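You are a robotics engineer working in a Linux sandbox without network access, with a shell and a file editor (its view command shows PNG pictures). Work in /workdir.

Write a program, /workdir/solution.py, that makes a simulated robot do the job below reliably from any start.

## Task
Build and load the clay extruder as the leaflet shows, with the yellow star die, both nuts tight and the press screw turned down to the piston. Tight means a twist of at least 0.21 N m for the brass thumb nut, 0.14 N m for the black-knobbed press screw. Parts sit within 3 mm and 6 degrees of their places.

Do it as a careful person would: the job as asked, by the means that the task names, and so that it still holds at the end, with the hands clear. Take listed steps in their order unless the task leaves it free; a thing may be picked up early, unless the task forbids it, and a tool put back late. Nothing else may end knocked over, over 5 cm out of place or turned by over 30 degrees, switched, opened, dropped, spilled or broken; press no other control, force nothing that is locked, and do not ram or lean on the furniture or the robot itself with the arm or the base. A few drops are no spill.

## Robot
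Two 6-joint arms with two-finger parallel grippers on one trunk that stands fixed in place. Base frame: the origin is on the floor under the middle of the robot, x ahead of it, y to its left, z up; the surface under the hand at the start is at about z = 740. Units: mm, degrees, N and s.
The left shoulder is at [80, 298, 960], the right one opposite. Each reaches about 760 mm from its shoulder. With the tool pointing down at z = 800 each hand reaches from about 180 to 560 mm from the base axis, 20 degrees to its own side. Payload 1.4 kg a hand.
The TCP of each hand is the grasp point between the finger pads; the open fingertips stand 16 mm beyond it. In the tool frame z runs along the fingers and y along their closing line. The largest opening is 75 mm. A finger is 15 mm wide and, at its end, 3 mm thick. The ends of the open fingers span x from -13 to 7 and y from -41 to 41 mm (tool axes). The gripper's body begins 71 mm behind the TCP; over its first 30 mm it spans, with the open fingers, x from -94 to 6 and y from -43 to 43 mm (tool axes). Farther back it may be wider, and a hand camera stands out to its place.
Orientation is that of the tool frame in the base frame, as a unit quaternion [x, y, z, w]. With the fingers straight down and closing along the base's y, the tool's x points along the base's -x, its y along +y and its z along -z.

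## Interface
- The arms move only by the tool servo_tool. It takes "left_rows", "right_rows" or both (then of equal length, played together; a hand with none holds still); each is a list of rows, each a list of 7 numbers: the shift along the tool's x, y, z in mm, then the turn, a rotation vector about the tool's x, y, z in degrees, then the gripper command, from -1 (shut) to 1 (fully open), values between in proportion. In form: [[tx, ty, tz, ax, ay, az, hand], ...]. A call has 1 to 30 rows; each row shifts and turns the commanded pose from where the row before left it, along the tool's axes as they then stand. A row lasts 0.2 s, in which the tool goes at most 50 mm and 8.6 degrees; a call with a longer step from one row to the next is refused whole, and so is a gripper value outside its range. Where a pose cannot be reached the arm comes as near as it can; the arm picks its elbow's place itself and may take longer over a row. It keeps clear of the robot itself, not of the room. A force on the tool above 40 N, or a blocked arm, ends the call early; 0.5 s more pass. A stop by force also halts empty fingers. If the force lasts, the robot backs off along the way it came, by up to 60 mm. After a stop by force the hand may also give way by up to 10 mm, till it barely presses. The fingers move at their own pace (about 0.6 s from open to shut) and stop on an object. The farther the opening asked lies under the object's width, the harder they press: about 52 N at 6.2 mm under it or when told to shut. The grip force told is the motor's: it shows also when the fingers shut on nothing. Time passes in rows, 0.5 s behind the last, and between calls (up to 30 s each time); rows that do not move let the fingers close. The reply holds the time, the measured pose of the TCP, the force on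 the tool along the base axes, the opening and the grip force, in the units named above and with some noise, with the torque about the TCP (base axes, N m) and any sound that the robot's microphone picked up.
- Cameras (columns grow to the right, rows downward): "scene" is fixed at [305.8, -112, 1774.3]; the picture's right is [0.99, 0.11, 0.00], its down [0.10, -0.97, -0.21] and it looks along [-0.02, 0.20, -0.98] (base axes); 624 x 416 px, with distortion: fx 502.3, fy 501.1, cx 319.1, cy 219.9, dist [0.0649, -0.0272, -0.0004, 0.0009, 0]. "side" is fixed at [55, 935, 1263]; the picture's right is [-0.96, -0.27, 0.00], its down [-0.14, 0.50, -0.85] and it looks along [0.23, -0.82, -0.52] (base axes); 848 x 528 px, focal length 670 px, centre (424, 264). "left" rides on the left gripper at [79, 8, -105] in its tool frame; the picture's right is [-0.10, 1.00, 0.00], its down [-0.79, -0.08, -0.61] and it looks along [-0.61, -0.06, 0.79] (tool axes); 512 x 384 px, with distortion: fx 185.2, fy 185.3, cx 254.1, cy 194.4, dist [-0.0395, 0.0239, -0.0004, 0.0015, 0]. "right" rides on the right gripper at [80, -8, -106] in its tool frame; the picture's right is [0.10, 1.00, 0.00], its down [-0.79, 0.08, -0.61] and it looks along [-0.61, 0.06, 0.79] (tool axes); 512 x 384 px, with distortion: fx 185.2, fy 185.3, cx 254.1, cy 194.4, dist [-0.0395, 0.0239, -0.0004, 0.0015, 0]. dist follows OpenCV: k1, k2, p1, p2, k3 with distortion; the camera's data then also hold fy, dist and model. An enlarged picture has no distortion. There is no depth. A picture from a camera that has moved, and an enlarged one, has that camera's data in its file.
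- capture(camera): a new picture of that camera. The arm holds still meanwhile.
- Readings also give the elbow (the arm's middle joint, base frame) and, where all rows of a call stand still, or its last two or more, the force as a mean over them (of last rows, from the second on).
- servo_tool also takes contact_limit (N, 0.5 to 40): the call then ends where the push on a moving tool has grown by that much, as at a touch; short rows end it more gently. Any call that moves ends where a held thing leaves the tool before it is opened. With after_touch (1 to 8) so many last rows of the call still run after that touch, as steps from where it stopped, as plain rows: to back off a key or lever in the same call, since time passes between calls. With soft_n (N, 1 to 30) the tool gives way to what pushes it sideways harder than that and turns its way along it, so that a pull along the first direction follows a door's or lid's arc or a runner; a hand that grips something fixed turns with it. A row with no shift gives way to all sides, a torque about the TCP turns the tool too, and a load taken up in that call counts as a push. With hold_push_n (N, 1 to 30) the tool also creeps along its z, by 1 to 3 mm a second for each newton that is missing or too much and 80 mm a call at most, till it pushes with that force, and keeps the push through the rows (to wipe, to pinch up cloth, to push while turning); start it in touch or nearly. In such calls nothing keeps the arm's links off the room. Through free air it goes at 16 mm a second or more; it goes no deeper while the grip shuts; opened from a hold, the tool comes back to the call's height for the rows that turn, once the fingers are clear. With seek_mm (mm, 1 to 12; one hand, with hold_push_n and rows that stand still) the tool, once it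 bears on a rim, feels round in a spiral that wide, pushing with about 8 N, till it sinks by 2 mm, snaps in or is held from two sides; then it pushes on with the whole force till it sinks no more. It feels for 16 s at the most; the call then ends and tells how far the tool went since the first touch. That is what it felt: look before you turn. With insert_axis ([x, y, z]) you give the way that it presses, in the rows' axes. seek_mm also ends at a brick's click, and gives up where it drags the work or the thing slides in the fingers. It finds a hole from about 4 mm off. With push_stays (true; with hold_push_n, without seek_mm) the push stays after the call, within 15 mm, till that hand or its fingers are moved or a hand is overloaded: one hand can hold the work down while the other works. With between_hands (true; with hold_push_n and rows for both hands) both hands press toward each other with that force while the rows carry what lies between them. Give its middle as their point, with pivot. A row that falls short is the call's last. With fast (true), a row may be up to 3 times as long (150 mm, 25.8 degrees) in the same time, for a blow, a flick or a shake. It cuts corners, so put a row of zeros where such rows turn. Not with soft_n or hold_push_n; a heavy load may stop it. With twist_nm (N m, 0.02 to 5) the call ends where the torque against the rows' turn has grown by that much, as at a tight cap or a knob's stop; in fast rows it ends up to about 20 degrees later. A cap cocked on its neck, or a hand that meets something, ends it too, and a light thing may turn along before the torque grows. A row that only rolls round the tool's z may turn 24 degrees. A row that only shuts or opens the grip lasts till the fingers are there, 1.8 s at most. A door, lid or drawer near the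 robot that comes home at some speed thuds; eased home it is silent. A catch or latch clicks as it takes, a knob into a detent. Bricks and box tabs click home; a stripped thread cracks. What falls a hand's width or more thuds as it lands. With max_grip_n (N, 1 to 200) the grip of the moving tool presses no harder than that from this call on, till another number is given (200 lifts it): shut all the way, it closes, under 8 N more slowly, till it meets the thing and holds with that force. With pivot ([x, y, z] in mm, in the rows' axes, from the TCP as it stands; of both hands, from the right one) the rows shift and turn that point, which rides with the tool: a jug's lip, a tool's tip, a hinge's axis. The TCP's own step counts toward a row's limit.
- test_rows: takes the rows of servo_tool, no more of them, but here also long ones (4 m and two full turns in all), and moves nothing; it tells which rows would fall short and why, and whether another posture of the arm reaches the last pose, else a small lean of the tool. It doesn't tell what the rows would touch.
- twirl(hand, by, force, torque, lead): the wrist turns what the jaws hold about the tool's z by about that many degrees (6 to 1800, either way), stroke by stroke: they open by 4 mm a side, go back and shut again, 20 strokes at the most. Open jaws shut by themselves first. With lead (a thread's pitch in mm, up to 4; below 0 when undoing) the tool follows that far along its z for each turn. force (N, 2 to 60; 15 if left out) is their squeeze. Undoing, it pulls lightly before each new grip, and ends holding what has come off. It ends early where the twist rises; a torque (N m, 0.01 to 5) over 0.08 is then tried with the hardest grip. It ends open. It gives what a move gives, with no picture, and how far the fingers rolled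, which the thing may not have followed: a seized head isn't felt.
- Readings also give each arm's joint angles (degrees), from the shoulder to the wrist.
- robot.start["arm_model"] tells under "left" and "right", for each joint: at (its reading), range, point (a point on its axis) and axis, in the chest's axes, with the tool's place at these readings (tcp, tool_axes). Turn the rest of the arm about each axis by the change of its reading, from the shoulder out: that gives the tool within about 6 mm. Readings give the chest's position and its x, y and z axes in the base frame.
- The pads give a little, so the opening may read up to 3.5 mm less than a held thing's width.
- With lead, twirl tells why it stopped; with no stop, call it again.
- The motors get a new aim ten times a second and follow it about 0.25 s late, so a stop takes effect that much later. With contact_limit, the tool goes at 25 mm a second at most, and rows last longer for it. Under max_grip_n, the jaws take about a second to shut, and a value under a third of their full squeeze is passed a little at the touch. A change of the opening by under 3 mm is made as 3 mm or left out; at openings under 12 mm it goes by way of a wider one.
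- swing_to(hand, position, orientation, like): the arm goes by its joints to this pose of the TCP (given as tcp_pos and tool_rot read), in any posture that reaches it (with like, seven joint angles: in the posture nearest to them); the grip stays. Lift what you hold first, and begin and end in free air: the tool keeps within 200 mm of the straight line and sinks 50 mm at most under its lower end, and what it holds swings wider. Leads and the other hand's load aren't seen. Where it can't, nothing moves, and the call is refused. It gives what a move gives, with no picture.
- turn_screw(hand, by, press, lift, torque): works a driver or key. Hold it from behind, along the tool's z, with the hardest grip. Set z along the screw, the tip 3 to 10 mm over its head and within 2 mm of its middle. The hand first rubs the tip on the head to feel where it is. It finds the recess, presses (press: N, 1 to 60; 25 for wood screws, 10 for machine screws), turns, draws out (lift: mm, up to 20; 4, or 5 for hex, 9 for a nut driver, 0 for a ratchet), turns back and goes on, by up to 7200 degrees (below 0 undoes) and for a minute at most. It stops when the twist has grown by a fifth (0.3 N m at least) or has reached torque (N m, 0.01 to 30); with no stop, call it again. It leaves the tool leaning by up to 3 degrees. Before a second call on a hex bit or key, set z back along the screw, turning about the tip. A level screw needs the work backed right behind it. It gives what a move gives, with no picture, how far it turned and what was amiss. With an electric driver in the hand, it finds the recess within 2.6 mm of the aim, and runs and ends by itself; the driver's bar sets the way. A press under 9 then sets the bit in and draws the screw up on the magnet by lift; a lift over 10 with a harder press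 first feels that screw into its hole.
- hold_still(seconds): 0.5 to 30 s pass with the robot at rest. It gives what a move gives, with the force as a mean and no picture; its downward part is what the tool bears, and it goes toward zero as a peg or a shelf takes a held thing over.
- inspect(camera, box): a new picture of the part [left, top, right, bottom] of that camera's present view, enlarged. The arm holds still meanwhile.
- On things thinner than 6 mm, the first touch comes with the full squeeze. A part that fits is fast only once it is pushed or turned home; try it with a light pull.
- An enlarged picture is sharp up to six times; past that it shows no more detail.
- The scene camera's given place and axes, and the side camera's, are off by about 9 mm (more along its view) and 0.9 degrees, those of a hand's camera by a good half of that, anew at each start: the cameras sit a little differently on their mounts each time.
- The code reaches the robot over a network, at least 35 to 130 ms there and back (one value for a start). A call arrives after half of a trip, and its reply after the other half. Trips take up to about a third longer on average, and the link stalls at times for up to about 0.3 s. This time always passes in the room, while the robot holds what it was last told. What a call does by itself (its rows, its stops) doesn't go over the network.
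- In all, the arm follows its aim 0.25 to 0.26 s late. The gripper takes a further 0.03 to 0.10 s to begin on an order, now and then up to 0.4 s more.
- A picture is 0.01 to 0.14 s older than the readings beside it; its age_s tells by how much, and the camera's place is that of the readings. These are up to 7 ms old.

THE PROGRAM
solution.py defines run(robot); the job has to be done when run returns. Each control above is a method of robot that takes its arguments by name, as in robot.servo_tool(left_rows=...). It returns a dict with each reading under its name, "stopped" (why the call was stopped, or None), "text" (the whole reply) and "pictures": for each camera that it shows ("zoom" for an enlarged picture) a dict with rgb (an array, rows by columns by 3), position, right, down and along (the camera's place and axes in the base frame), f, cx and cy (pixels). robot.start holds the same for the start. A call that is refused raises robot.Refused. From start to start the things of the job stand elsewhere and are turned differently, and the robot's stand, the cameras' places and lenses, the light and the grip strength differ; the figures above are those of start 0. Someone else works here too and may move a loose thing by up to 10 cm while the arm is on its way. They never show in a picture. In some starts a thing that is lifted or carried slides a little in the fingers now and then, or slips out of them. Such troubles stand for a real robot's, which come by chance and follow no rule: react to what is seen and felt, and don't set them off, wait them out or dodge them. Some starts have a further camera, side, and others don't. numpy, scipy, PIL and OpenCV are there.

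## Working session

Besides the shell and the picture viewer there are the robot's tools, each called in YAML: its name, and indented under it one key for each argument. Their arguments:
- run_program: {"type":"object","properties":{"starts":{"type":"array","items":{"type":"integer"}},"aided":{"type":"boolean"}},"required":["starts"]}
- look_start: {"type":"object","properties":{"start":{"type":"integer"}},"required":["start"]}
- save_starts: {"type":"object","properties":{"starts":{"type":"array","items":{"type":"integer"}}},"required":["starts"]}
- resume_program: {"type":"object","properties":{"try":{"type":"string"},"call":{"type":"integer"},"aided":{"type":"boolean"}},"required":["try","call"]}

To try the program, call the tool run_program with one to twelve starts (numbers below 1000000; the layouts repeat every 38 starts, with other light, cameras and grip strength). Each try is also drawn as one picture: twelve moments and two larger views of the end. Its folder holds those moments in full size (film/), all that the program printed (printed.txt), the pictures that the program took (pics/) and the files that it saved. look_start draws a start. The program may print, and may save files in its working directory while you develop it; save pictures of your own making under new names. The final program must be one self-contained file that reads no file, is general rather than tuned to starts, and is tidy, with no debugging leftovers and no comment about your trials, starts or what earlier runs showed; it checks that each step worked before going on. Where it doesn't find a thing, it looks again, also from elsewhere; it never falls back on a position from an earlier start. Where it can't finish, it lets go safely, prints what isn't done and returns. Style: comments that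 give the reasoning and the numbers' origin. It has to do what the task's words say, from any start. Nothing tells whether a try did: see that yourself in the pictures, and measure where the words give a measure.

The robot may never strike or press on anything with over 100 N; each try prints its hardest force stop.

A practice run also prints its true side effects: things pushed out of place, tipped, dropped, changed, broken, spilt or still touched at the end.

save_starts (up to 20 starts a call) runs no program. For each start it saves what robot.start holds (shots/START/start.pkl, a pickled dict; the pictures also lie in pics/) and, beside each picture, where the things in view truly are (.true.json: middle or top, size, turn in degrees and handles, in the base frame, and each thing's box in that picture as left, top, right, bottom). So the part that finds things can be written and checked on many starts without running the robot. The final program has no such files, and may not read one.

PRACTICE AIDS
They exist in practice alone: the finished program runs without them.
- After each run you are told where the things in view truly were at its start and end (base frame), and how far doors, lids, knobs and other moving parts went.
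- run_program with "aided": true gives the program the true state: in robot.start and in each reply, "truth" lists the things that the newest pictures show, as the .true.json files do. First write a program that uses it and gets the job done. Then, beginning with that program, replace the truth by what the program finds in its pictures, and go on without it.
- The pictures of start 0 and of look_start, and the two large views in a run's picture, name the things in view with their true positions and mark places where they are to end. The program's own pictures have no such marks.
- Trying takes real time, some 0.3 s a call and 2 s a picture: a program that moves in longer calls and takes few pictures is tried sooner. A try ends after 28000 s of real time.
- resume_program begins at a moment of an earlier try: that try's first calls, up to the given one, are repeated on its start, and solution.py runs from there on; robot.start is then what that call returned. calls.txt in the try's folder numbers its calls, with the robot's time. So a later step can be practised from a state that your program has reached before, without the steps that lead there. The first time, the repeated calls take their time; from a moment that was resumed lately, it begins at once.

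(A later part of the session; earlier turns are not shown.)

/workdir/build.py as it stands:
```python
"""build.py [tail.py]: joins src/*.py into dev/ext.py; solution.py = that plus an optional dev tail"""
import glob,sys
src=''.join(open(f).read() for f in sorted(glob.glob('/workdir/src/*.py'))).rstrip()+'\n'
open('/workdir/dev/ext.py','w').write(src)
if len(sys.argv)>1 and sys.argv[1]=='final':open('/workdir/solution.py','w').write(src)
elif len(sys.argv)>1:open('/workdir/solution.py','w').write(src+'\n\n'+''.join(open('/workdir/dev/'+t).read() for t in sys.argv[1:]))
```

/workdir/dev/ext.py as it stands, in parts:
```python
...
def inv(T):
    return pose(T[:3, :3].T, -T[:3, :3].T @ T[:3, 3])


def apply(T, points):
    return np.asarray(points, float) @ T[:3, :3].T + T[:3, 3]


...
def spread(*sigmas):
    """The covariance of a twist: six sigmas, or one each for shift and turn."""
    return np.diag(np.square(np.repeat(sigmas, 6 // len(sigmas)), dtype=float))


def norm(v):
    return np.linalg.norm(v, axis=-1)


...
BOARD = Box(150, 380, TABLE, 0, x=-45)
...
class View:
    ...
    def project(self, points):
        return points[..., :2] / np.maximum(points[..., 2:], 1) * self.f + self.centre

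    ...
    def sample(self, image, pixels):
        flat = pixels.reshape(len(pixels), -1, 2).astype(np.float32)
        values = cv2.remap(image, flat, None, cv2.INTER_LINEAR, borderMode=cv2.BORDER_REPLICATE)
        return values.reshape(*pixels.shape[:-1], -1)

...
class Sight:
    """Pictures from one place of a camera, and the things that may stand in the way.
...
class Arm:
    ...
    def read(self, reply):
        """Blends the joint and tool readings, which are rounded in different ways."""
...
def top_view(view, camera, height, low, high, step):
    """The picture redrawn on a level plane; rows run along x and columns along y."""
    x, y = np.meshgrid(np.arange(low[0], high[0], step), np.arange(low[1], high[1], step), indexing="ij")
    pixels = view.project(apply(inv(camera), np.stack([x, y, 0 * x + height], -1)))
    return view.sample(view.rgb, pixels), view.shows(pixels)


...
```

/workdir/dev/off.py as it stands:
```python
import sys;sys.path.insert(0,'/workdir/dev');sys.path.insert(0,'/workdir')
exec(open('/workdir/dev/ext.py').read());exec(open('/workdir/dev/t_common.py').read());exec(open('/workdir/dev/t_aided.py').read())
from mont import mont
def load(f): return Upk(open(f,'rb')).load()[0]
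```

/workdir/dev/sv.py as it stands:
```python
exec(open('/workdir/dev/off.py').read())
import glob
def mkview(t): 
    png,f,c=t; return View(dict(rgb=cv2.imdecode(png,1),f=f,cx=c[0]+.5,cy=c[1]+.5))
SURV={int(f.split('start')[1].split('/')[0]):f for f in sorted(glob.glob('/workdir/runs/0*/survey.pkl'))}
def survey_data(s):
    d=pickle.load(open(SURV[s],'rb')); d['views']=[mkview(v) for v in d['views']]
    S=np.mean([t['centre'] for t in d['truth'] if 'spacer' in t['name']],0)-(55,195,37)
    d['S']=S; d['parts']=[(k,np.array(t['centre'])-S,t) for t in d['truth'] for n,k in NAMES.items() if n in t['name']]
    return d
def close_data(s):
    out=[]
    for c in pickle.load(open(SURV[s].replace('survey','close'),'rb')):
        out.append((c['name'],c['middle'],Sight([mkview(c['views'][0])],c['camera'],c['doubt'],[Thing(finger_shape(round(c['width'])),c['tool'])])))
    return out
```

View /tmp/m.png

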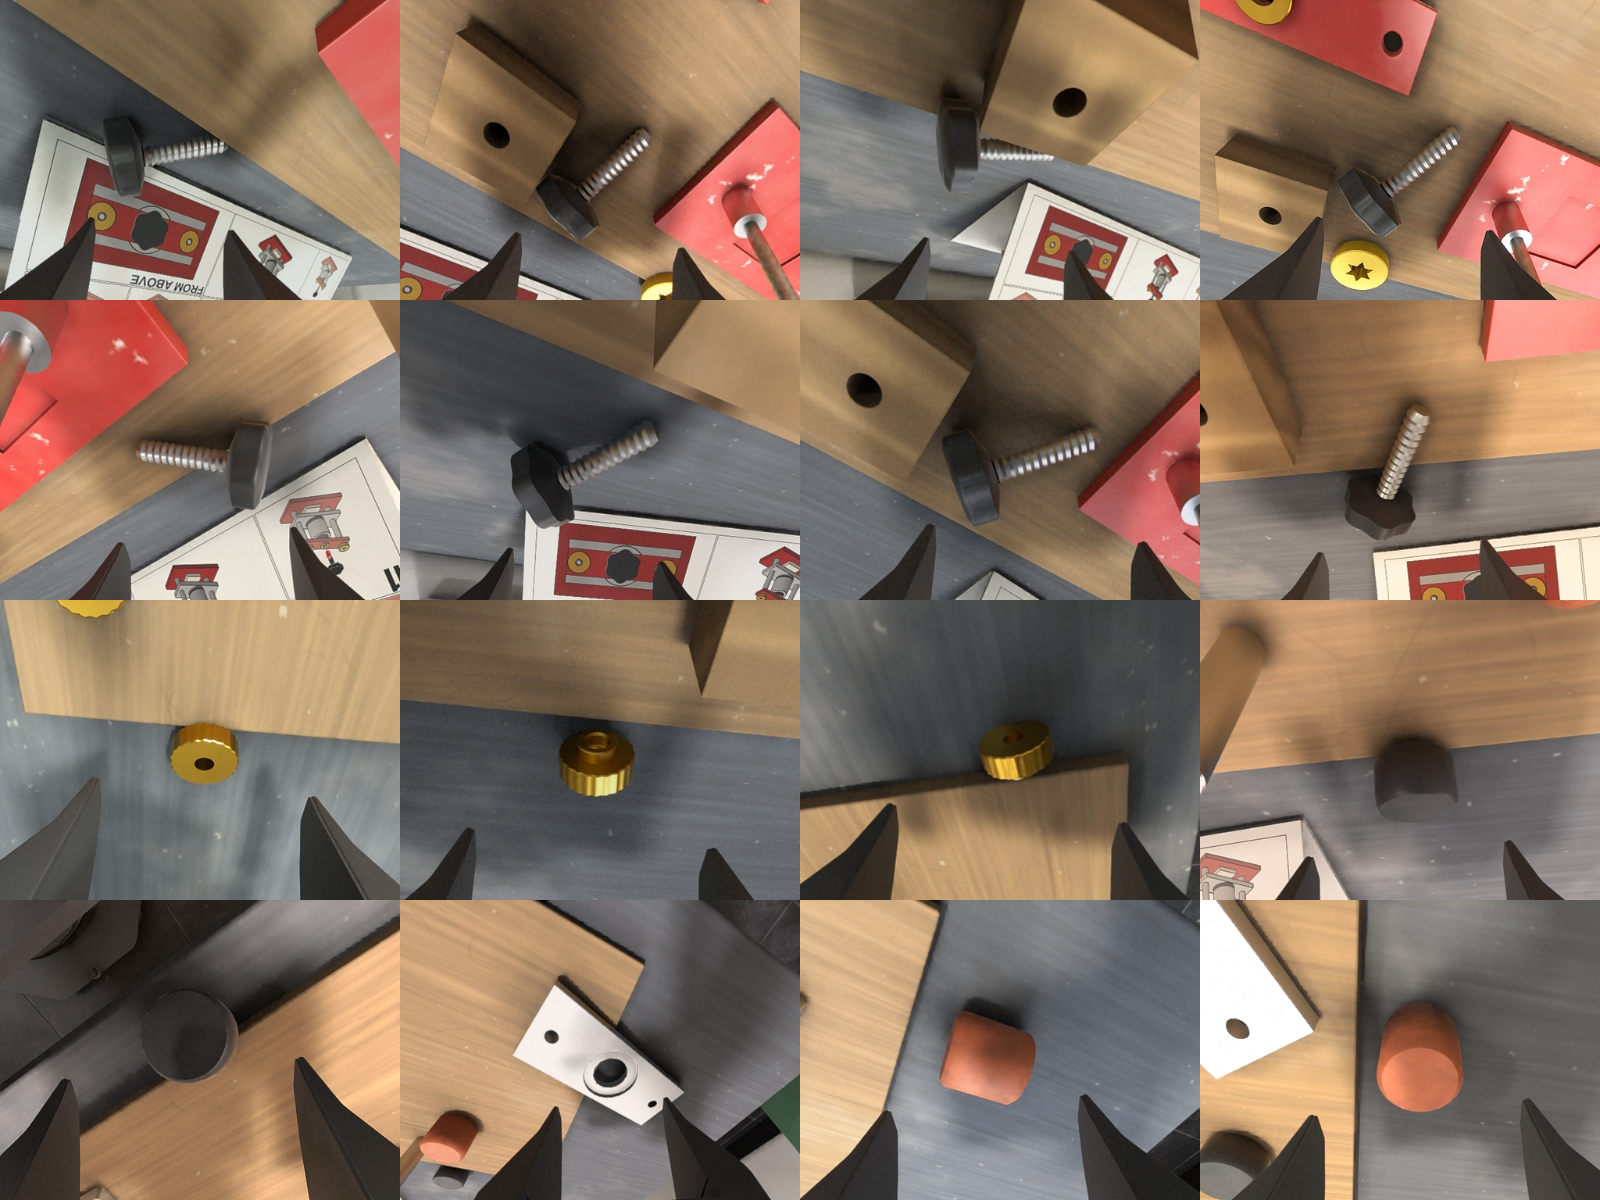

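```bash
cd /workdir; cat > /tmp/a.py <<'E'
exec(open('/workdir/dev/sv.py').read())
ims=[]
for s in (1,3,7,13,14,15,18,19):
    d=survey_data(s); out=None
    for v in d['views']:
        im,ok=top_view(v,d['camera'],0,(-280,-620),(320,560),1.25)
        out=im if out is None else np.where(ok[...,None],im,out)
    print(s,[round(v.f) for v in d['views']][:4],d['camera'][:3,3].round())
    ims.append(out[...,::-1])
cv2.imwrite('/tmp/m.png',np.vstack([np.hstack(ims[k:k+2]) for k in range(0,8,2)]))
E
python3 /tmp/a.py
```

```text
1 [582, 1798, 2417, 1835] [  73. -175. 1424.]
3 [582, 1988, 1865, 1922] [ 270.  207. 1368.]
7 [507, 1577, 1682, 1549] [-392.   32. 1064.]
13 [355, 1686, 1606, 1721] [ -91. -124. 1076.]
14 [541, 1360, 1451, 1390] [-240.  -55. 1047.]
15 [582, 1838, 2117, 1878] [ 295. -121. 1335.]
18 [550, 1694, 1549, 1655] [ 223.   73. 1069.]
19 [442, 2359, 2347, 1792] [ -42. -245. 1039.]
```

View /tmp/m.png

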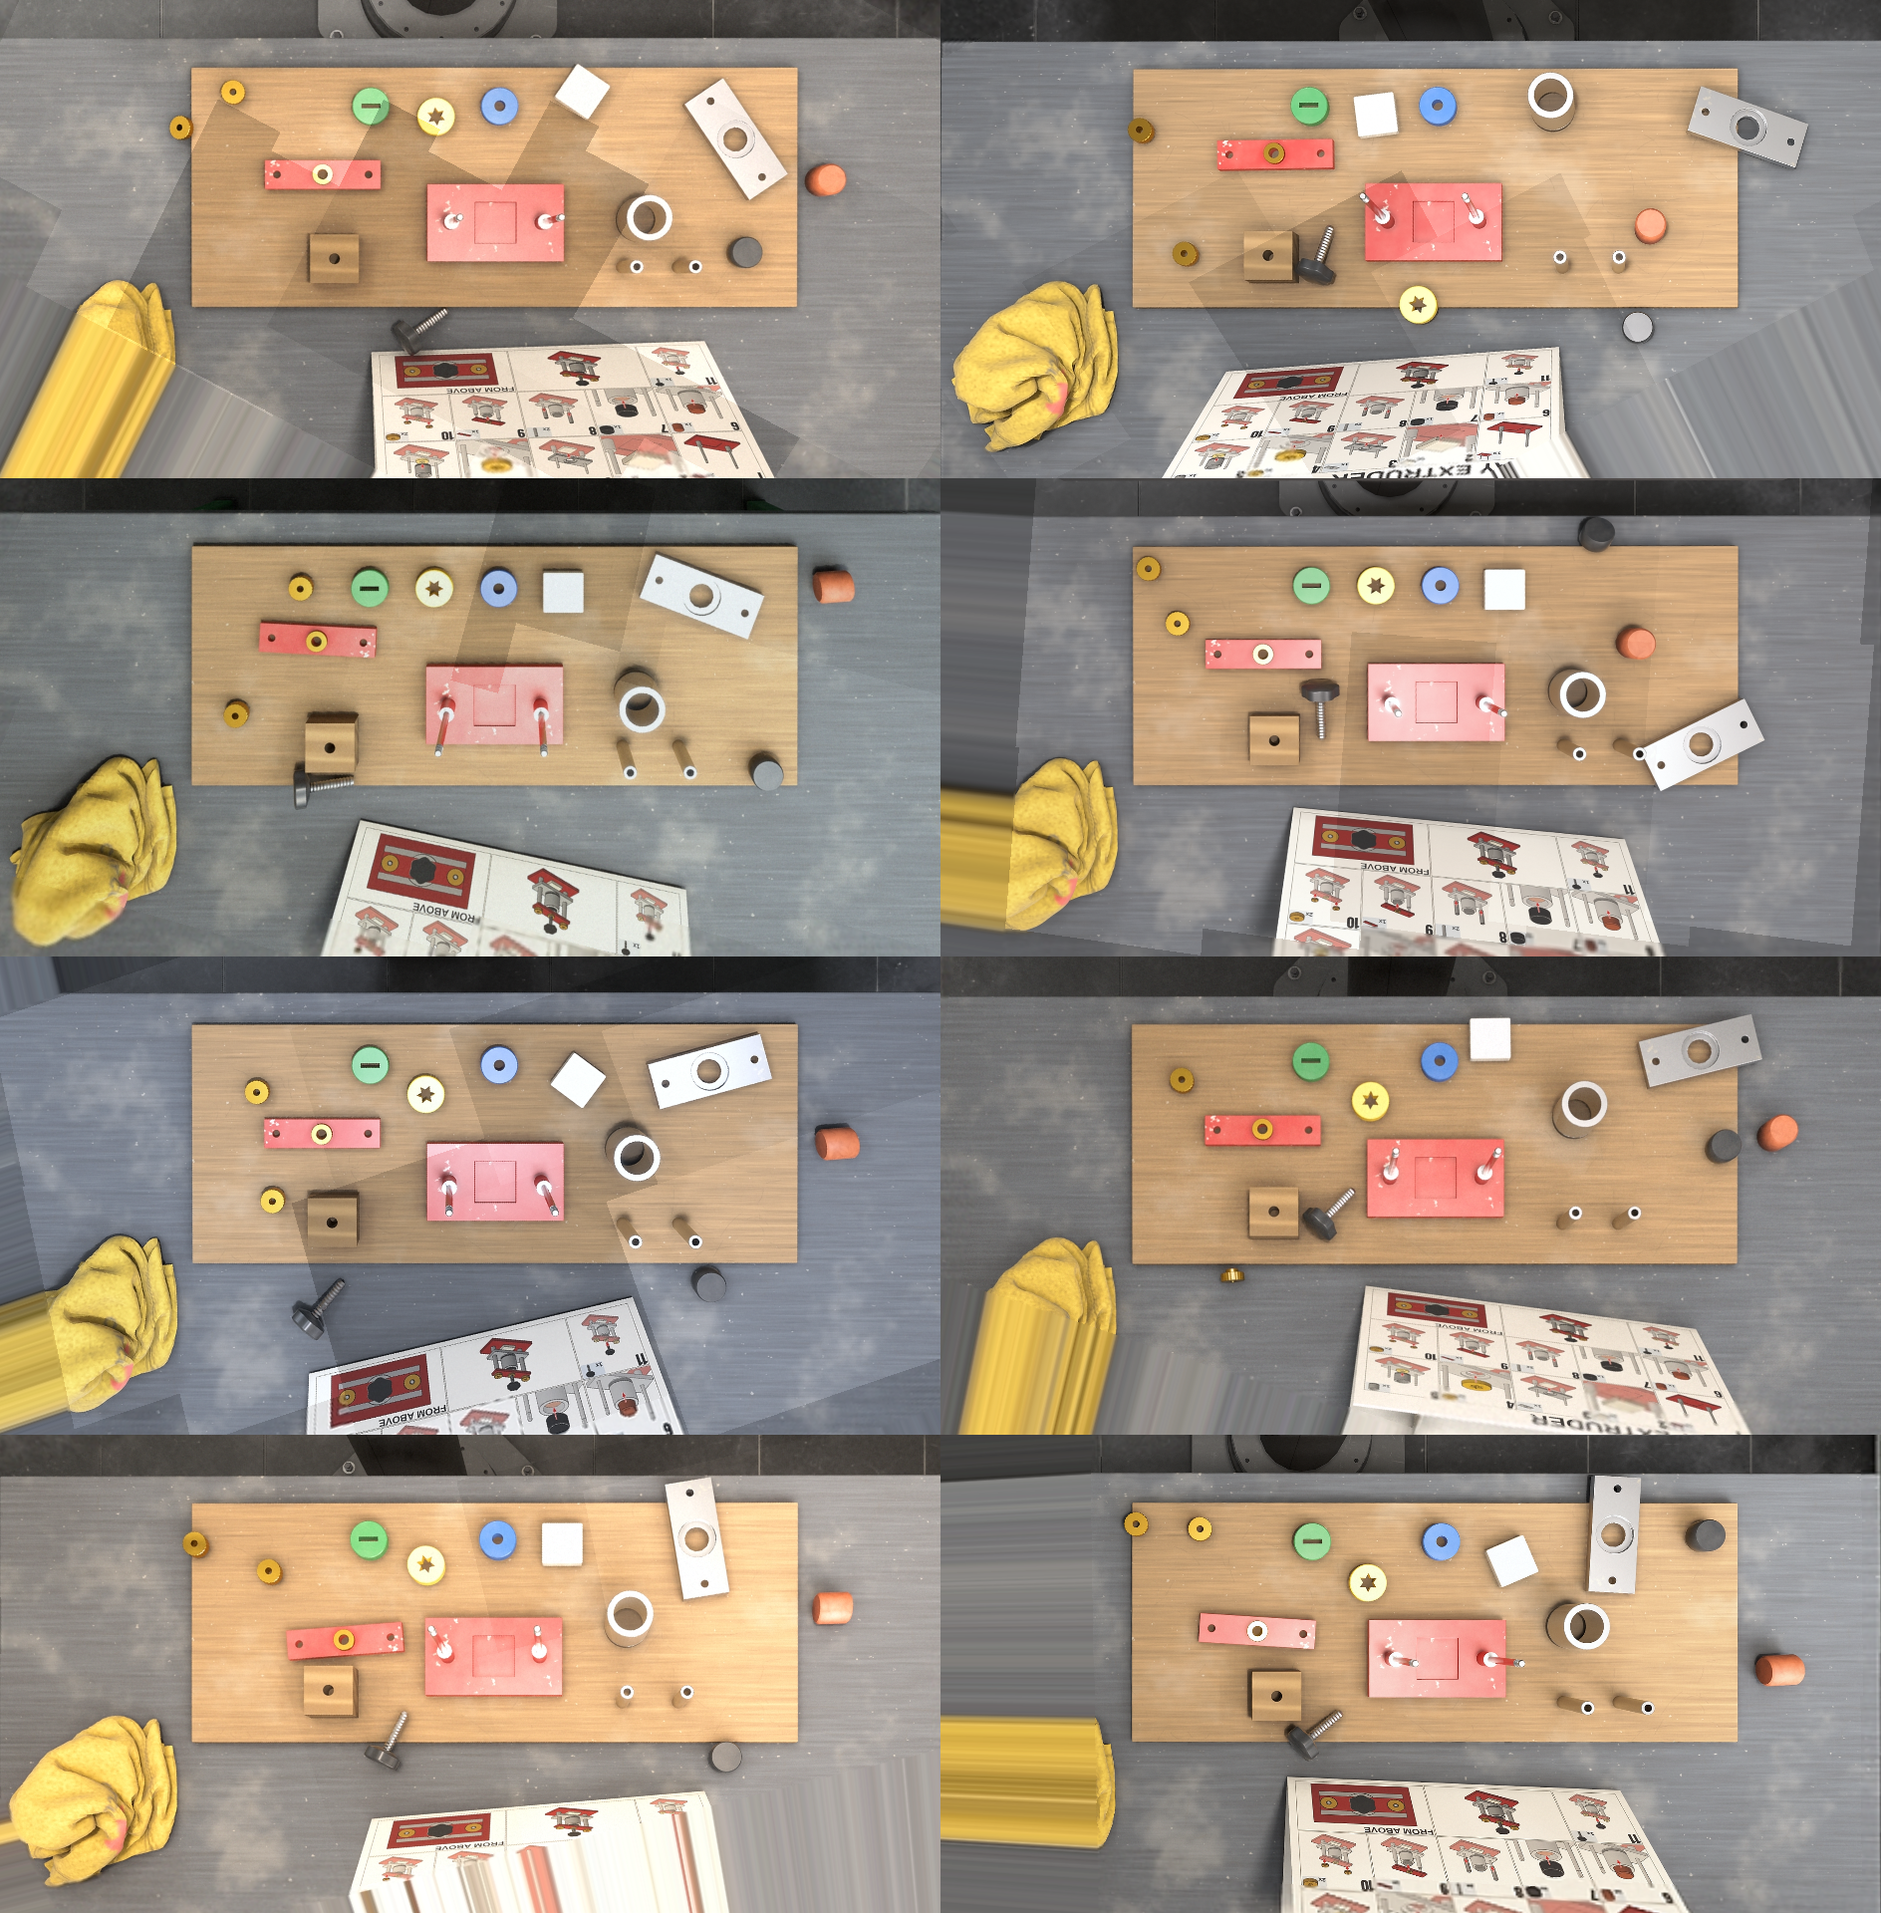

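```bash
cd /workdir; cat >> src/70_scene.py <<'E'


class Survey:
    """The bench as the scene camera shows it in enlarged tiles, joined into one top view."""

    LOW, HIGH, STEP, LEVEL = np.array([-260, -580]), np.array([320, 580]), 1.5, 8

    def __init__(self, views, camera):
        self.views, self.camera = views, camera
        drawn = [top_view(v, camera, self.LEVEL, self.LOW, self.HIGH, self.STEP) for v in views]
        whole, self.shown = drawn[0]
        self.image = whole.astype(np.float32)
        for tile, shown in drawn[1:]:       # each tile has its own exposure
            if shown.any():
                self.image[shown] = tile[shown] * np.median((whole[shown, 1] + 1.) / (tile[shown, 1] + 1.))
        cells = np.indices(self.shown.shape).transpose(1, 2, 0)
        self.points = np.dstack([self.LOW + self.STEP * cells, np.full(self.shown.shape, self.LEVEL)])
        self.board = (abs(self.points - (BOARD.low + BOARD.high) / 2) < (BOARD.high - BOARD.low) / 2)[..., :2].all(-1)
        self.cast = np.median(tint(self.image[self.board & self.shown]), 0) - WOOD

    def sight(self, spot, hiders=()):
        seen = apply(inv(self.camera), spot)
        view = min(self.views[1:], key=lambda v: abs(v.project(seen) - v.size / 2).__sub__(v.size / 2).max() / v.f)
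        return Sight([view], self.camera, spread(.1, .02), hiders)

    def spots(self):
        """Places that are ringed by an outline, the clearest first."""
        tone = np.sqrt(cv2.GaussianBlur(self.image, (0, 0), .7) + 10)
        gx, gy = (cv2.Sobel(tone, cv2.CV_32F, *d) / 4 for d in ((1, 0), (0, 1)))
        power = (gx * gx + gy * gy).sum(2) + .6
        even, odd = (gx * gx - gy * gy).sum(2) / power * self.shown, 2 * (gx * gy).sum(2) / power * self.shown
        v, u = np.mgrid[-26:27, -26:27]
        angle, ringed = 2 * np.arctan2(v, u), 0
        for radius in (8, 14, 19, 25):
            ring = np.exp(-.5 * ((np.hypot(u, v) * self.STEP - radius) / 3) ** 2)
            ring *= 3 / ring.sum()
            ringed = np.maximum(ringed, cv2.filter2D(even, -1, ring * np.cos(angle)) + cv2.filter2D(odd, -1, ring * np.sin(angle)))
        peaks = (ringed == cv2.dilate(ringed, np.ones((15, 15)))) & (ringed > .3)
        return self.points[peaks][np.argsort(-ringed[peaks])], np.sort(-ringed[peaks])


WOOD = np.array([.25, -.42])


def tint(rgb):
    """A colour without its brightness: the logarithms of red and blue over green."""
    logs = np.log(rgb + 8.)
    return logs[..., ::2] - logs[..., 1:2]
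E
python3 build.py t_common.py >/dev/null; cat > /tmp/a.py <<'E'
exec(open('/workdir/dev/sv.py').read())
C={};N=[]
for s in sorted(SURV):
    d=survey_data(s); t=time.time(); S=Survey(d['views'],d['camera']); sp,val=S.spots(); t=time.time()-t
    N.append((s,len(sp),round(t,1),S.cast.round(2).tolist()))
    extra=[(n,np.array(t['centre'])-d['S'],t) for t in d['truth'] for n in ('green','blue') if n in t['name']]
    for k,c,tr in d['parts']+extra:
        name=k if isinstance(k,str) else k.name
        top=c+(0,0,max(0,tr['size'][2]/2-4)*(tr['tilt']<20)); eye=d['camera'][:3,3]; p=eye+(top-eye)*(eye[2]-8)/(eye[2]-top[2])
        i=norm(sp-p).argmin()
        r={'white tile':15,'die holder':26.5,'yellow star die':17,'green':17,'blue':17,'barrel':24,'clay slug':9,'piston':9,'spacer':6,'yoke':16,'thumb nut':9,'press screw':20}[name]
        v=S.sight(top).views[0]; a=np.arange(16)*np.pi/8
        col=v.sample(v.rgb,v.project(apply(inv(d['camera']),top+r*np.c_[np.cos(a),np.sin(a),0*a]))[None])[0]
        if name=='press screw': col=col[np.argsort(col.sum(1))[:3]]
        C.setdefault(name,[]).append((*np.median(tint(col),0)-S.cast,norm(sp[i]-p),-val[i]))
print(N)
for k,v in C.items(): v=np.array(v); print(k,'tint',v[:,:2].min(0),np.median(v[:,:2],0),v[:,:2].max(0),'dist',np.sort(v[:,2])[-4:].round(),'ring',np.sort(v[:,3])[:3])
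E
python3 /tmp/a.py
```

```text
[(0, 269, 0.5, [-0.06, 0.13]), (1, 355, 0.5, [-0.02, 0.11]), (2, 345, 0.5, [-0.1, 0.18]), (3, 370, 0.5, [-0.06, 0.16]), (4, 319, 0.5, [-0.03, 0.11]), (5, 336, 0.5, [-0.02, 0.09]), (6, 333, 0.5, [-0.13, 0.19]), (7, 366, 0.5, [-0.09, 0.15]), (10, 365, 0.4, [-0.05, 0.14]), (11, 371, 0.5, [-0.04, 0.14]), (13, 359, 0.5, [-0.05, 0.16]), (14, 364, 0.5, [-0.09, 0.22]), (15, 391, 0.5, [-0.04, 0.13]), (16, 381, 0.4, [-0.05, 0.14]), (18, 307, 0.5, [-0.03, 0.11]), (19, 360, 0.5, [-0.05, 0.14])]
white tile tint [ 0.01 -0.22] [ 0.05 -0.14] [ 0.13 -0.08] dist [1. 1. 2. 2.] ring [1.07 1.1  1.11]
die holder tint [ 0.04 -0.2 ] [ 0.06 -0.15] [ 0.11 -0.13] dist [1. 1. 1. 2.] ring [1.77 1.87 1.88]
yellow star die tint [ 0.01 -0.76] [ 0.05 -0.35] [ 0.13 -0.24] dist [1. 1. 1. 2.] ring [1.8 1.8 1.8]
barrel tint [ 0.01 -0.22] [ 0.05 -0.14] [ 0.13 -0.08] dist [2. 2. 2. 3.] ring [2.02 2.03 2.08]
clay slug tint [ 0.19 -0.45] [ 0.46 -0.38] [ 0.54 -0.32] dist [ 2.  3.  5. 11.] ring [1.2  1.3  1.34]
piston tint [ 0.05 -0.17] [ 0.07 -0.15] [ 0.09 -0.13] dist [2. 3. 3. 5.] ring [1.23 1.25 1.27]
spacer tint [ 0.02 -0.25] [ 0.06 -0.16] [ 0.13 -0.09] dist [3. 3. 4. 4.] ring [1.38 1.64 1.73]
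yoke tint [ 0.31 -0.23] [ 0.66 -0.2 ] [ 0.89 -0.17] dist [1. 1. 2. 2.] ring [2.   2.16 2.17]
thumb nut tint [ 0.06 -1.2 ] [ 0.28 -1.15] [ 0.33 -0.18] dist [2. 2. 2. 3.] ring [1.4  1.54 1.77]
press screw tint [ 0.04 -0.41] [ 0.1  -0.18] [ 0.27 -0.12] dist [22. 22. 22. 24.] ring [0.33 0.45 0.46]
green tint [-0.45 -0.57] [-0.32 -0.47] [-0.2  -0.37] dist [1. 1. 1. 2.] ring [1.81 1.86 1.87]
blue tint [-0.33 -0.11] [-0.19  0.15] [-0.04  0.27] dist [1. 1. 1. 1.] ring [1.97 1.98 2.04]
```

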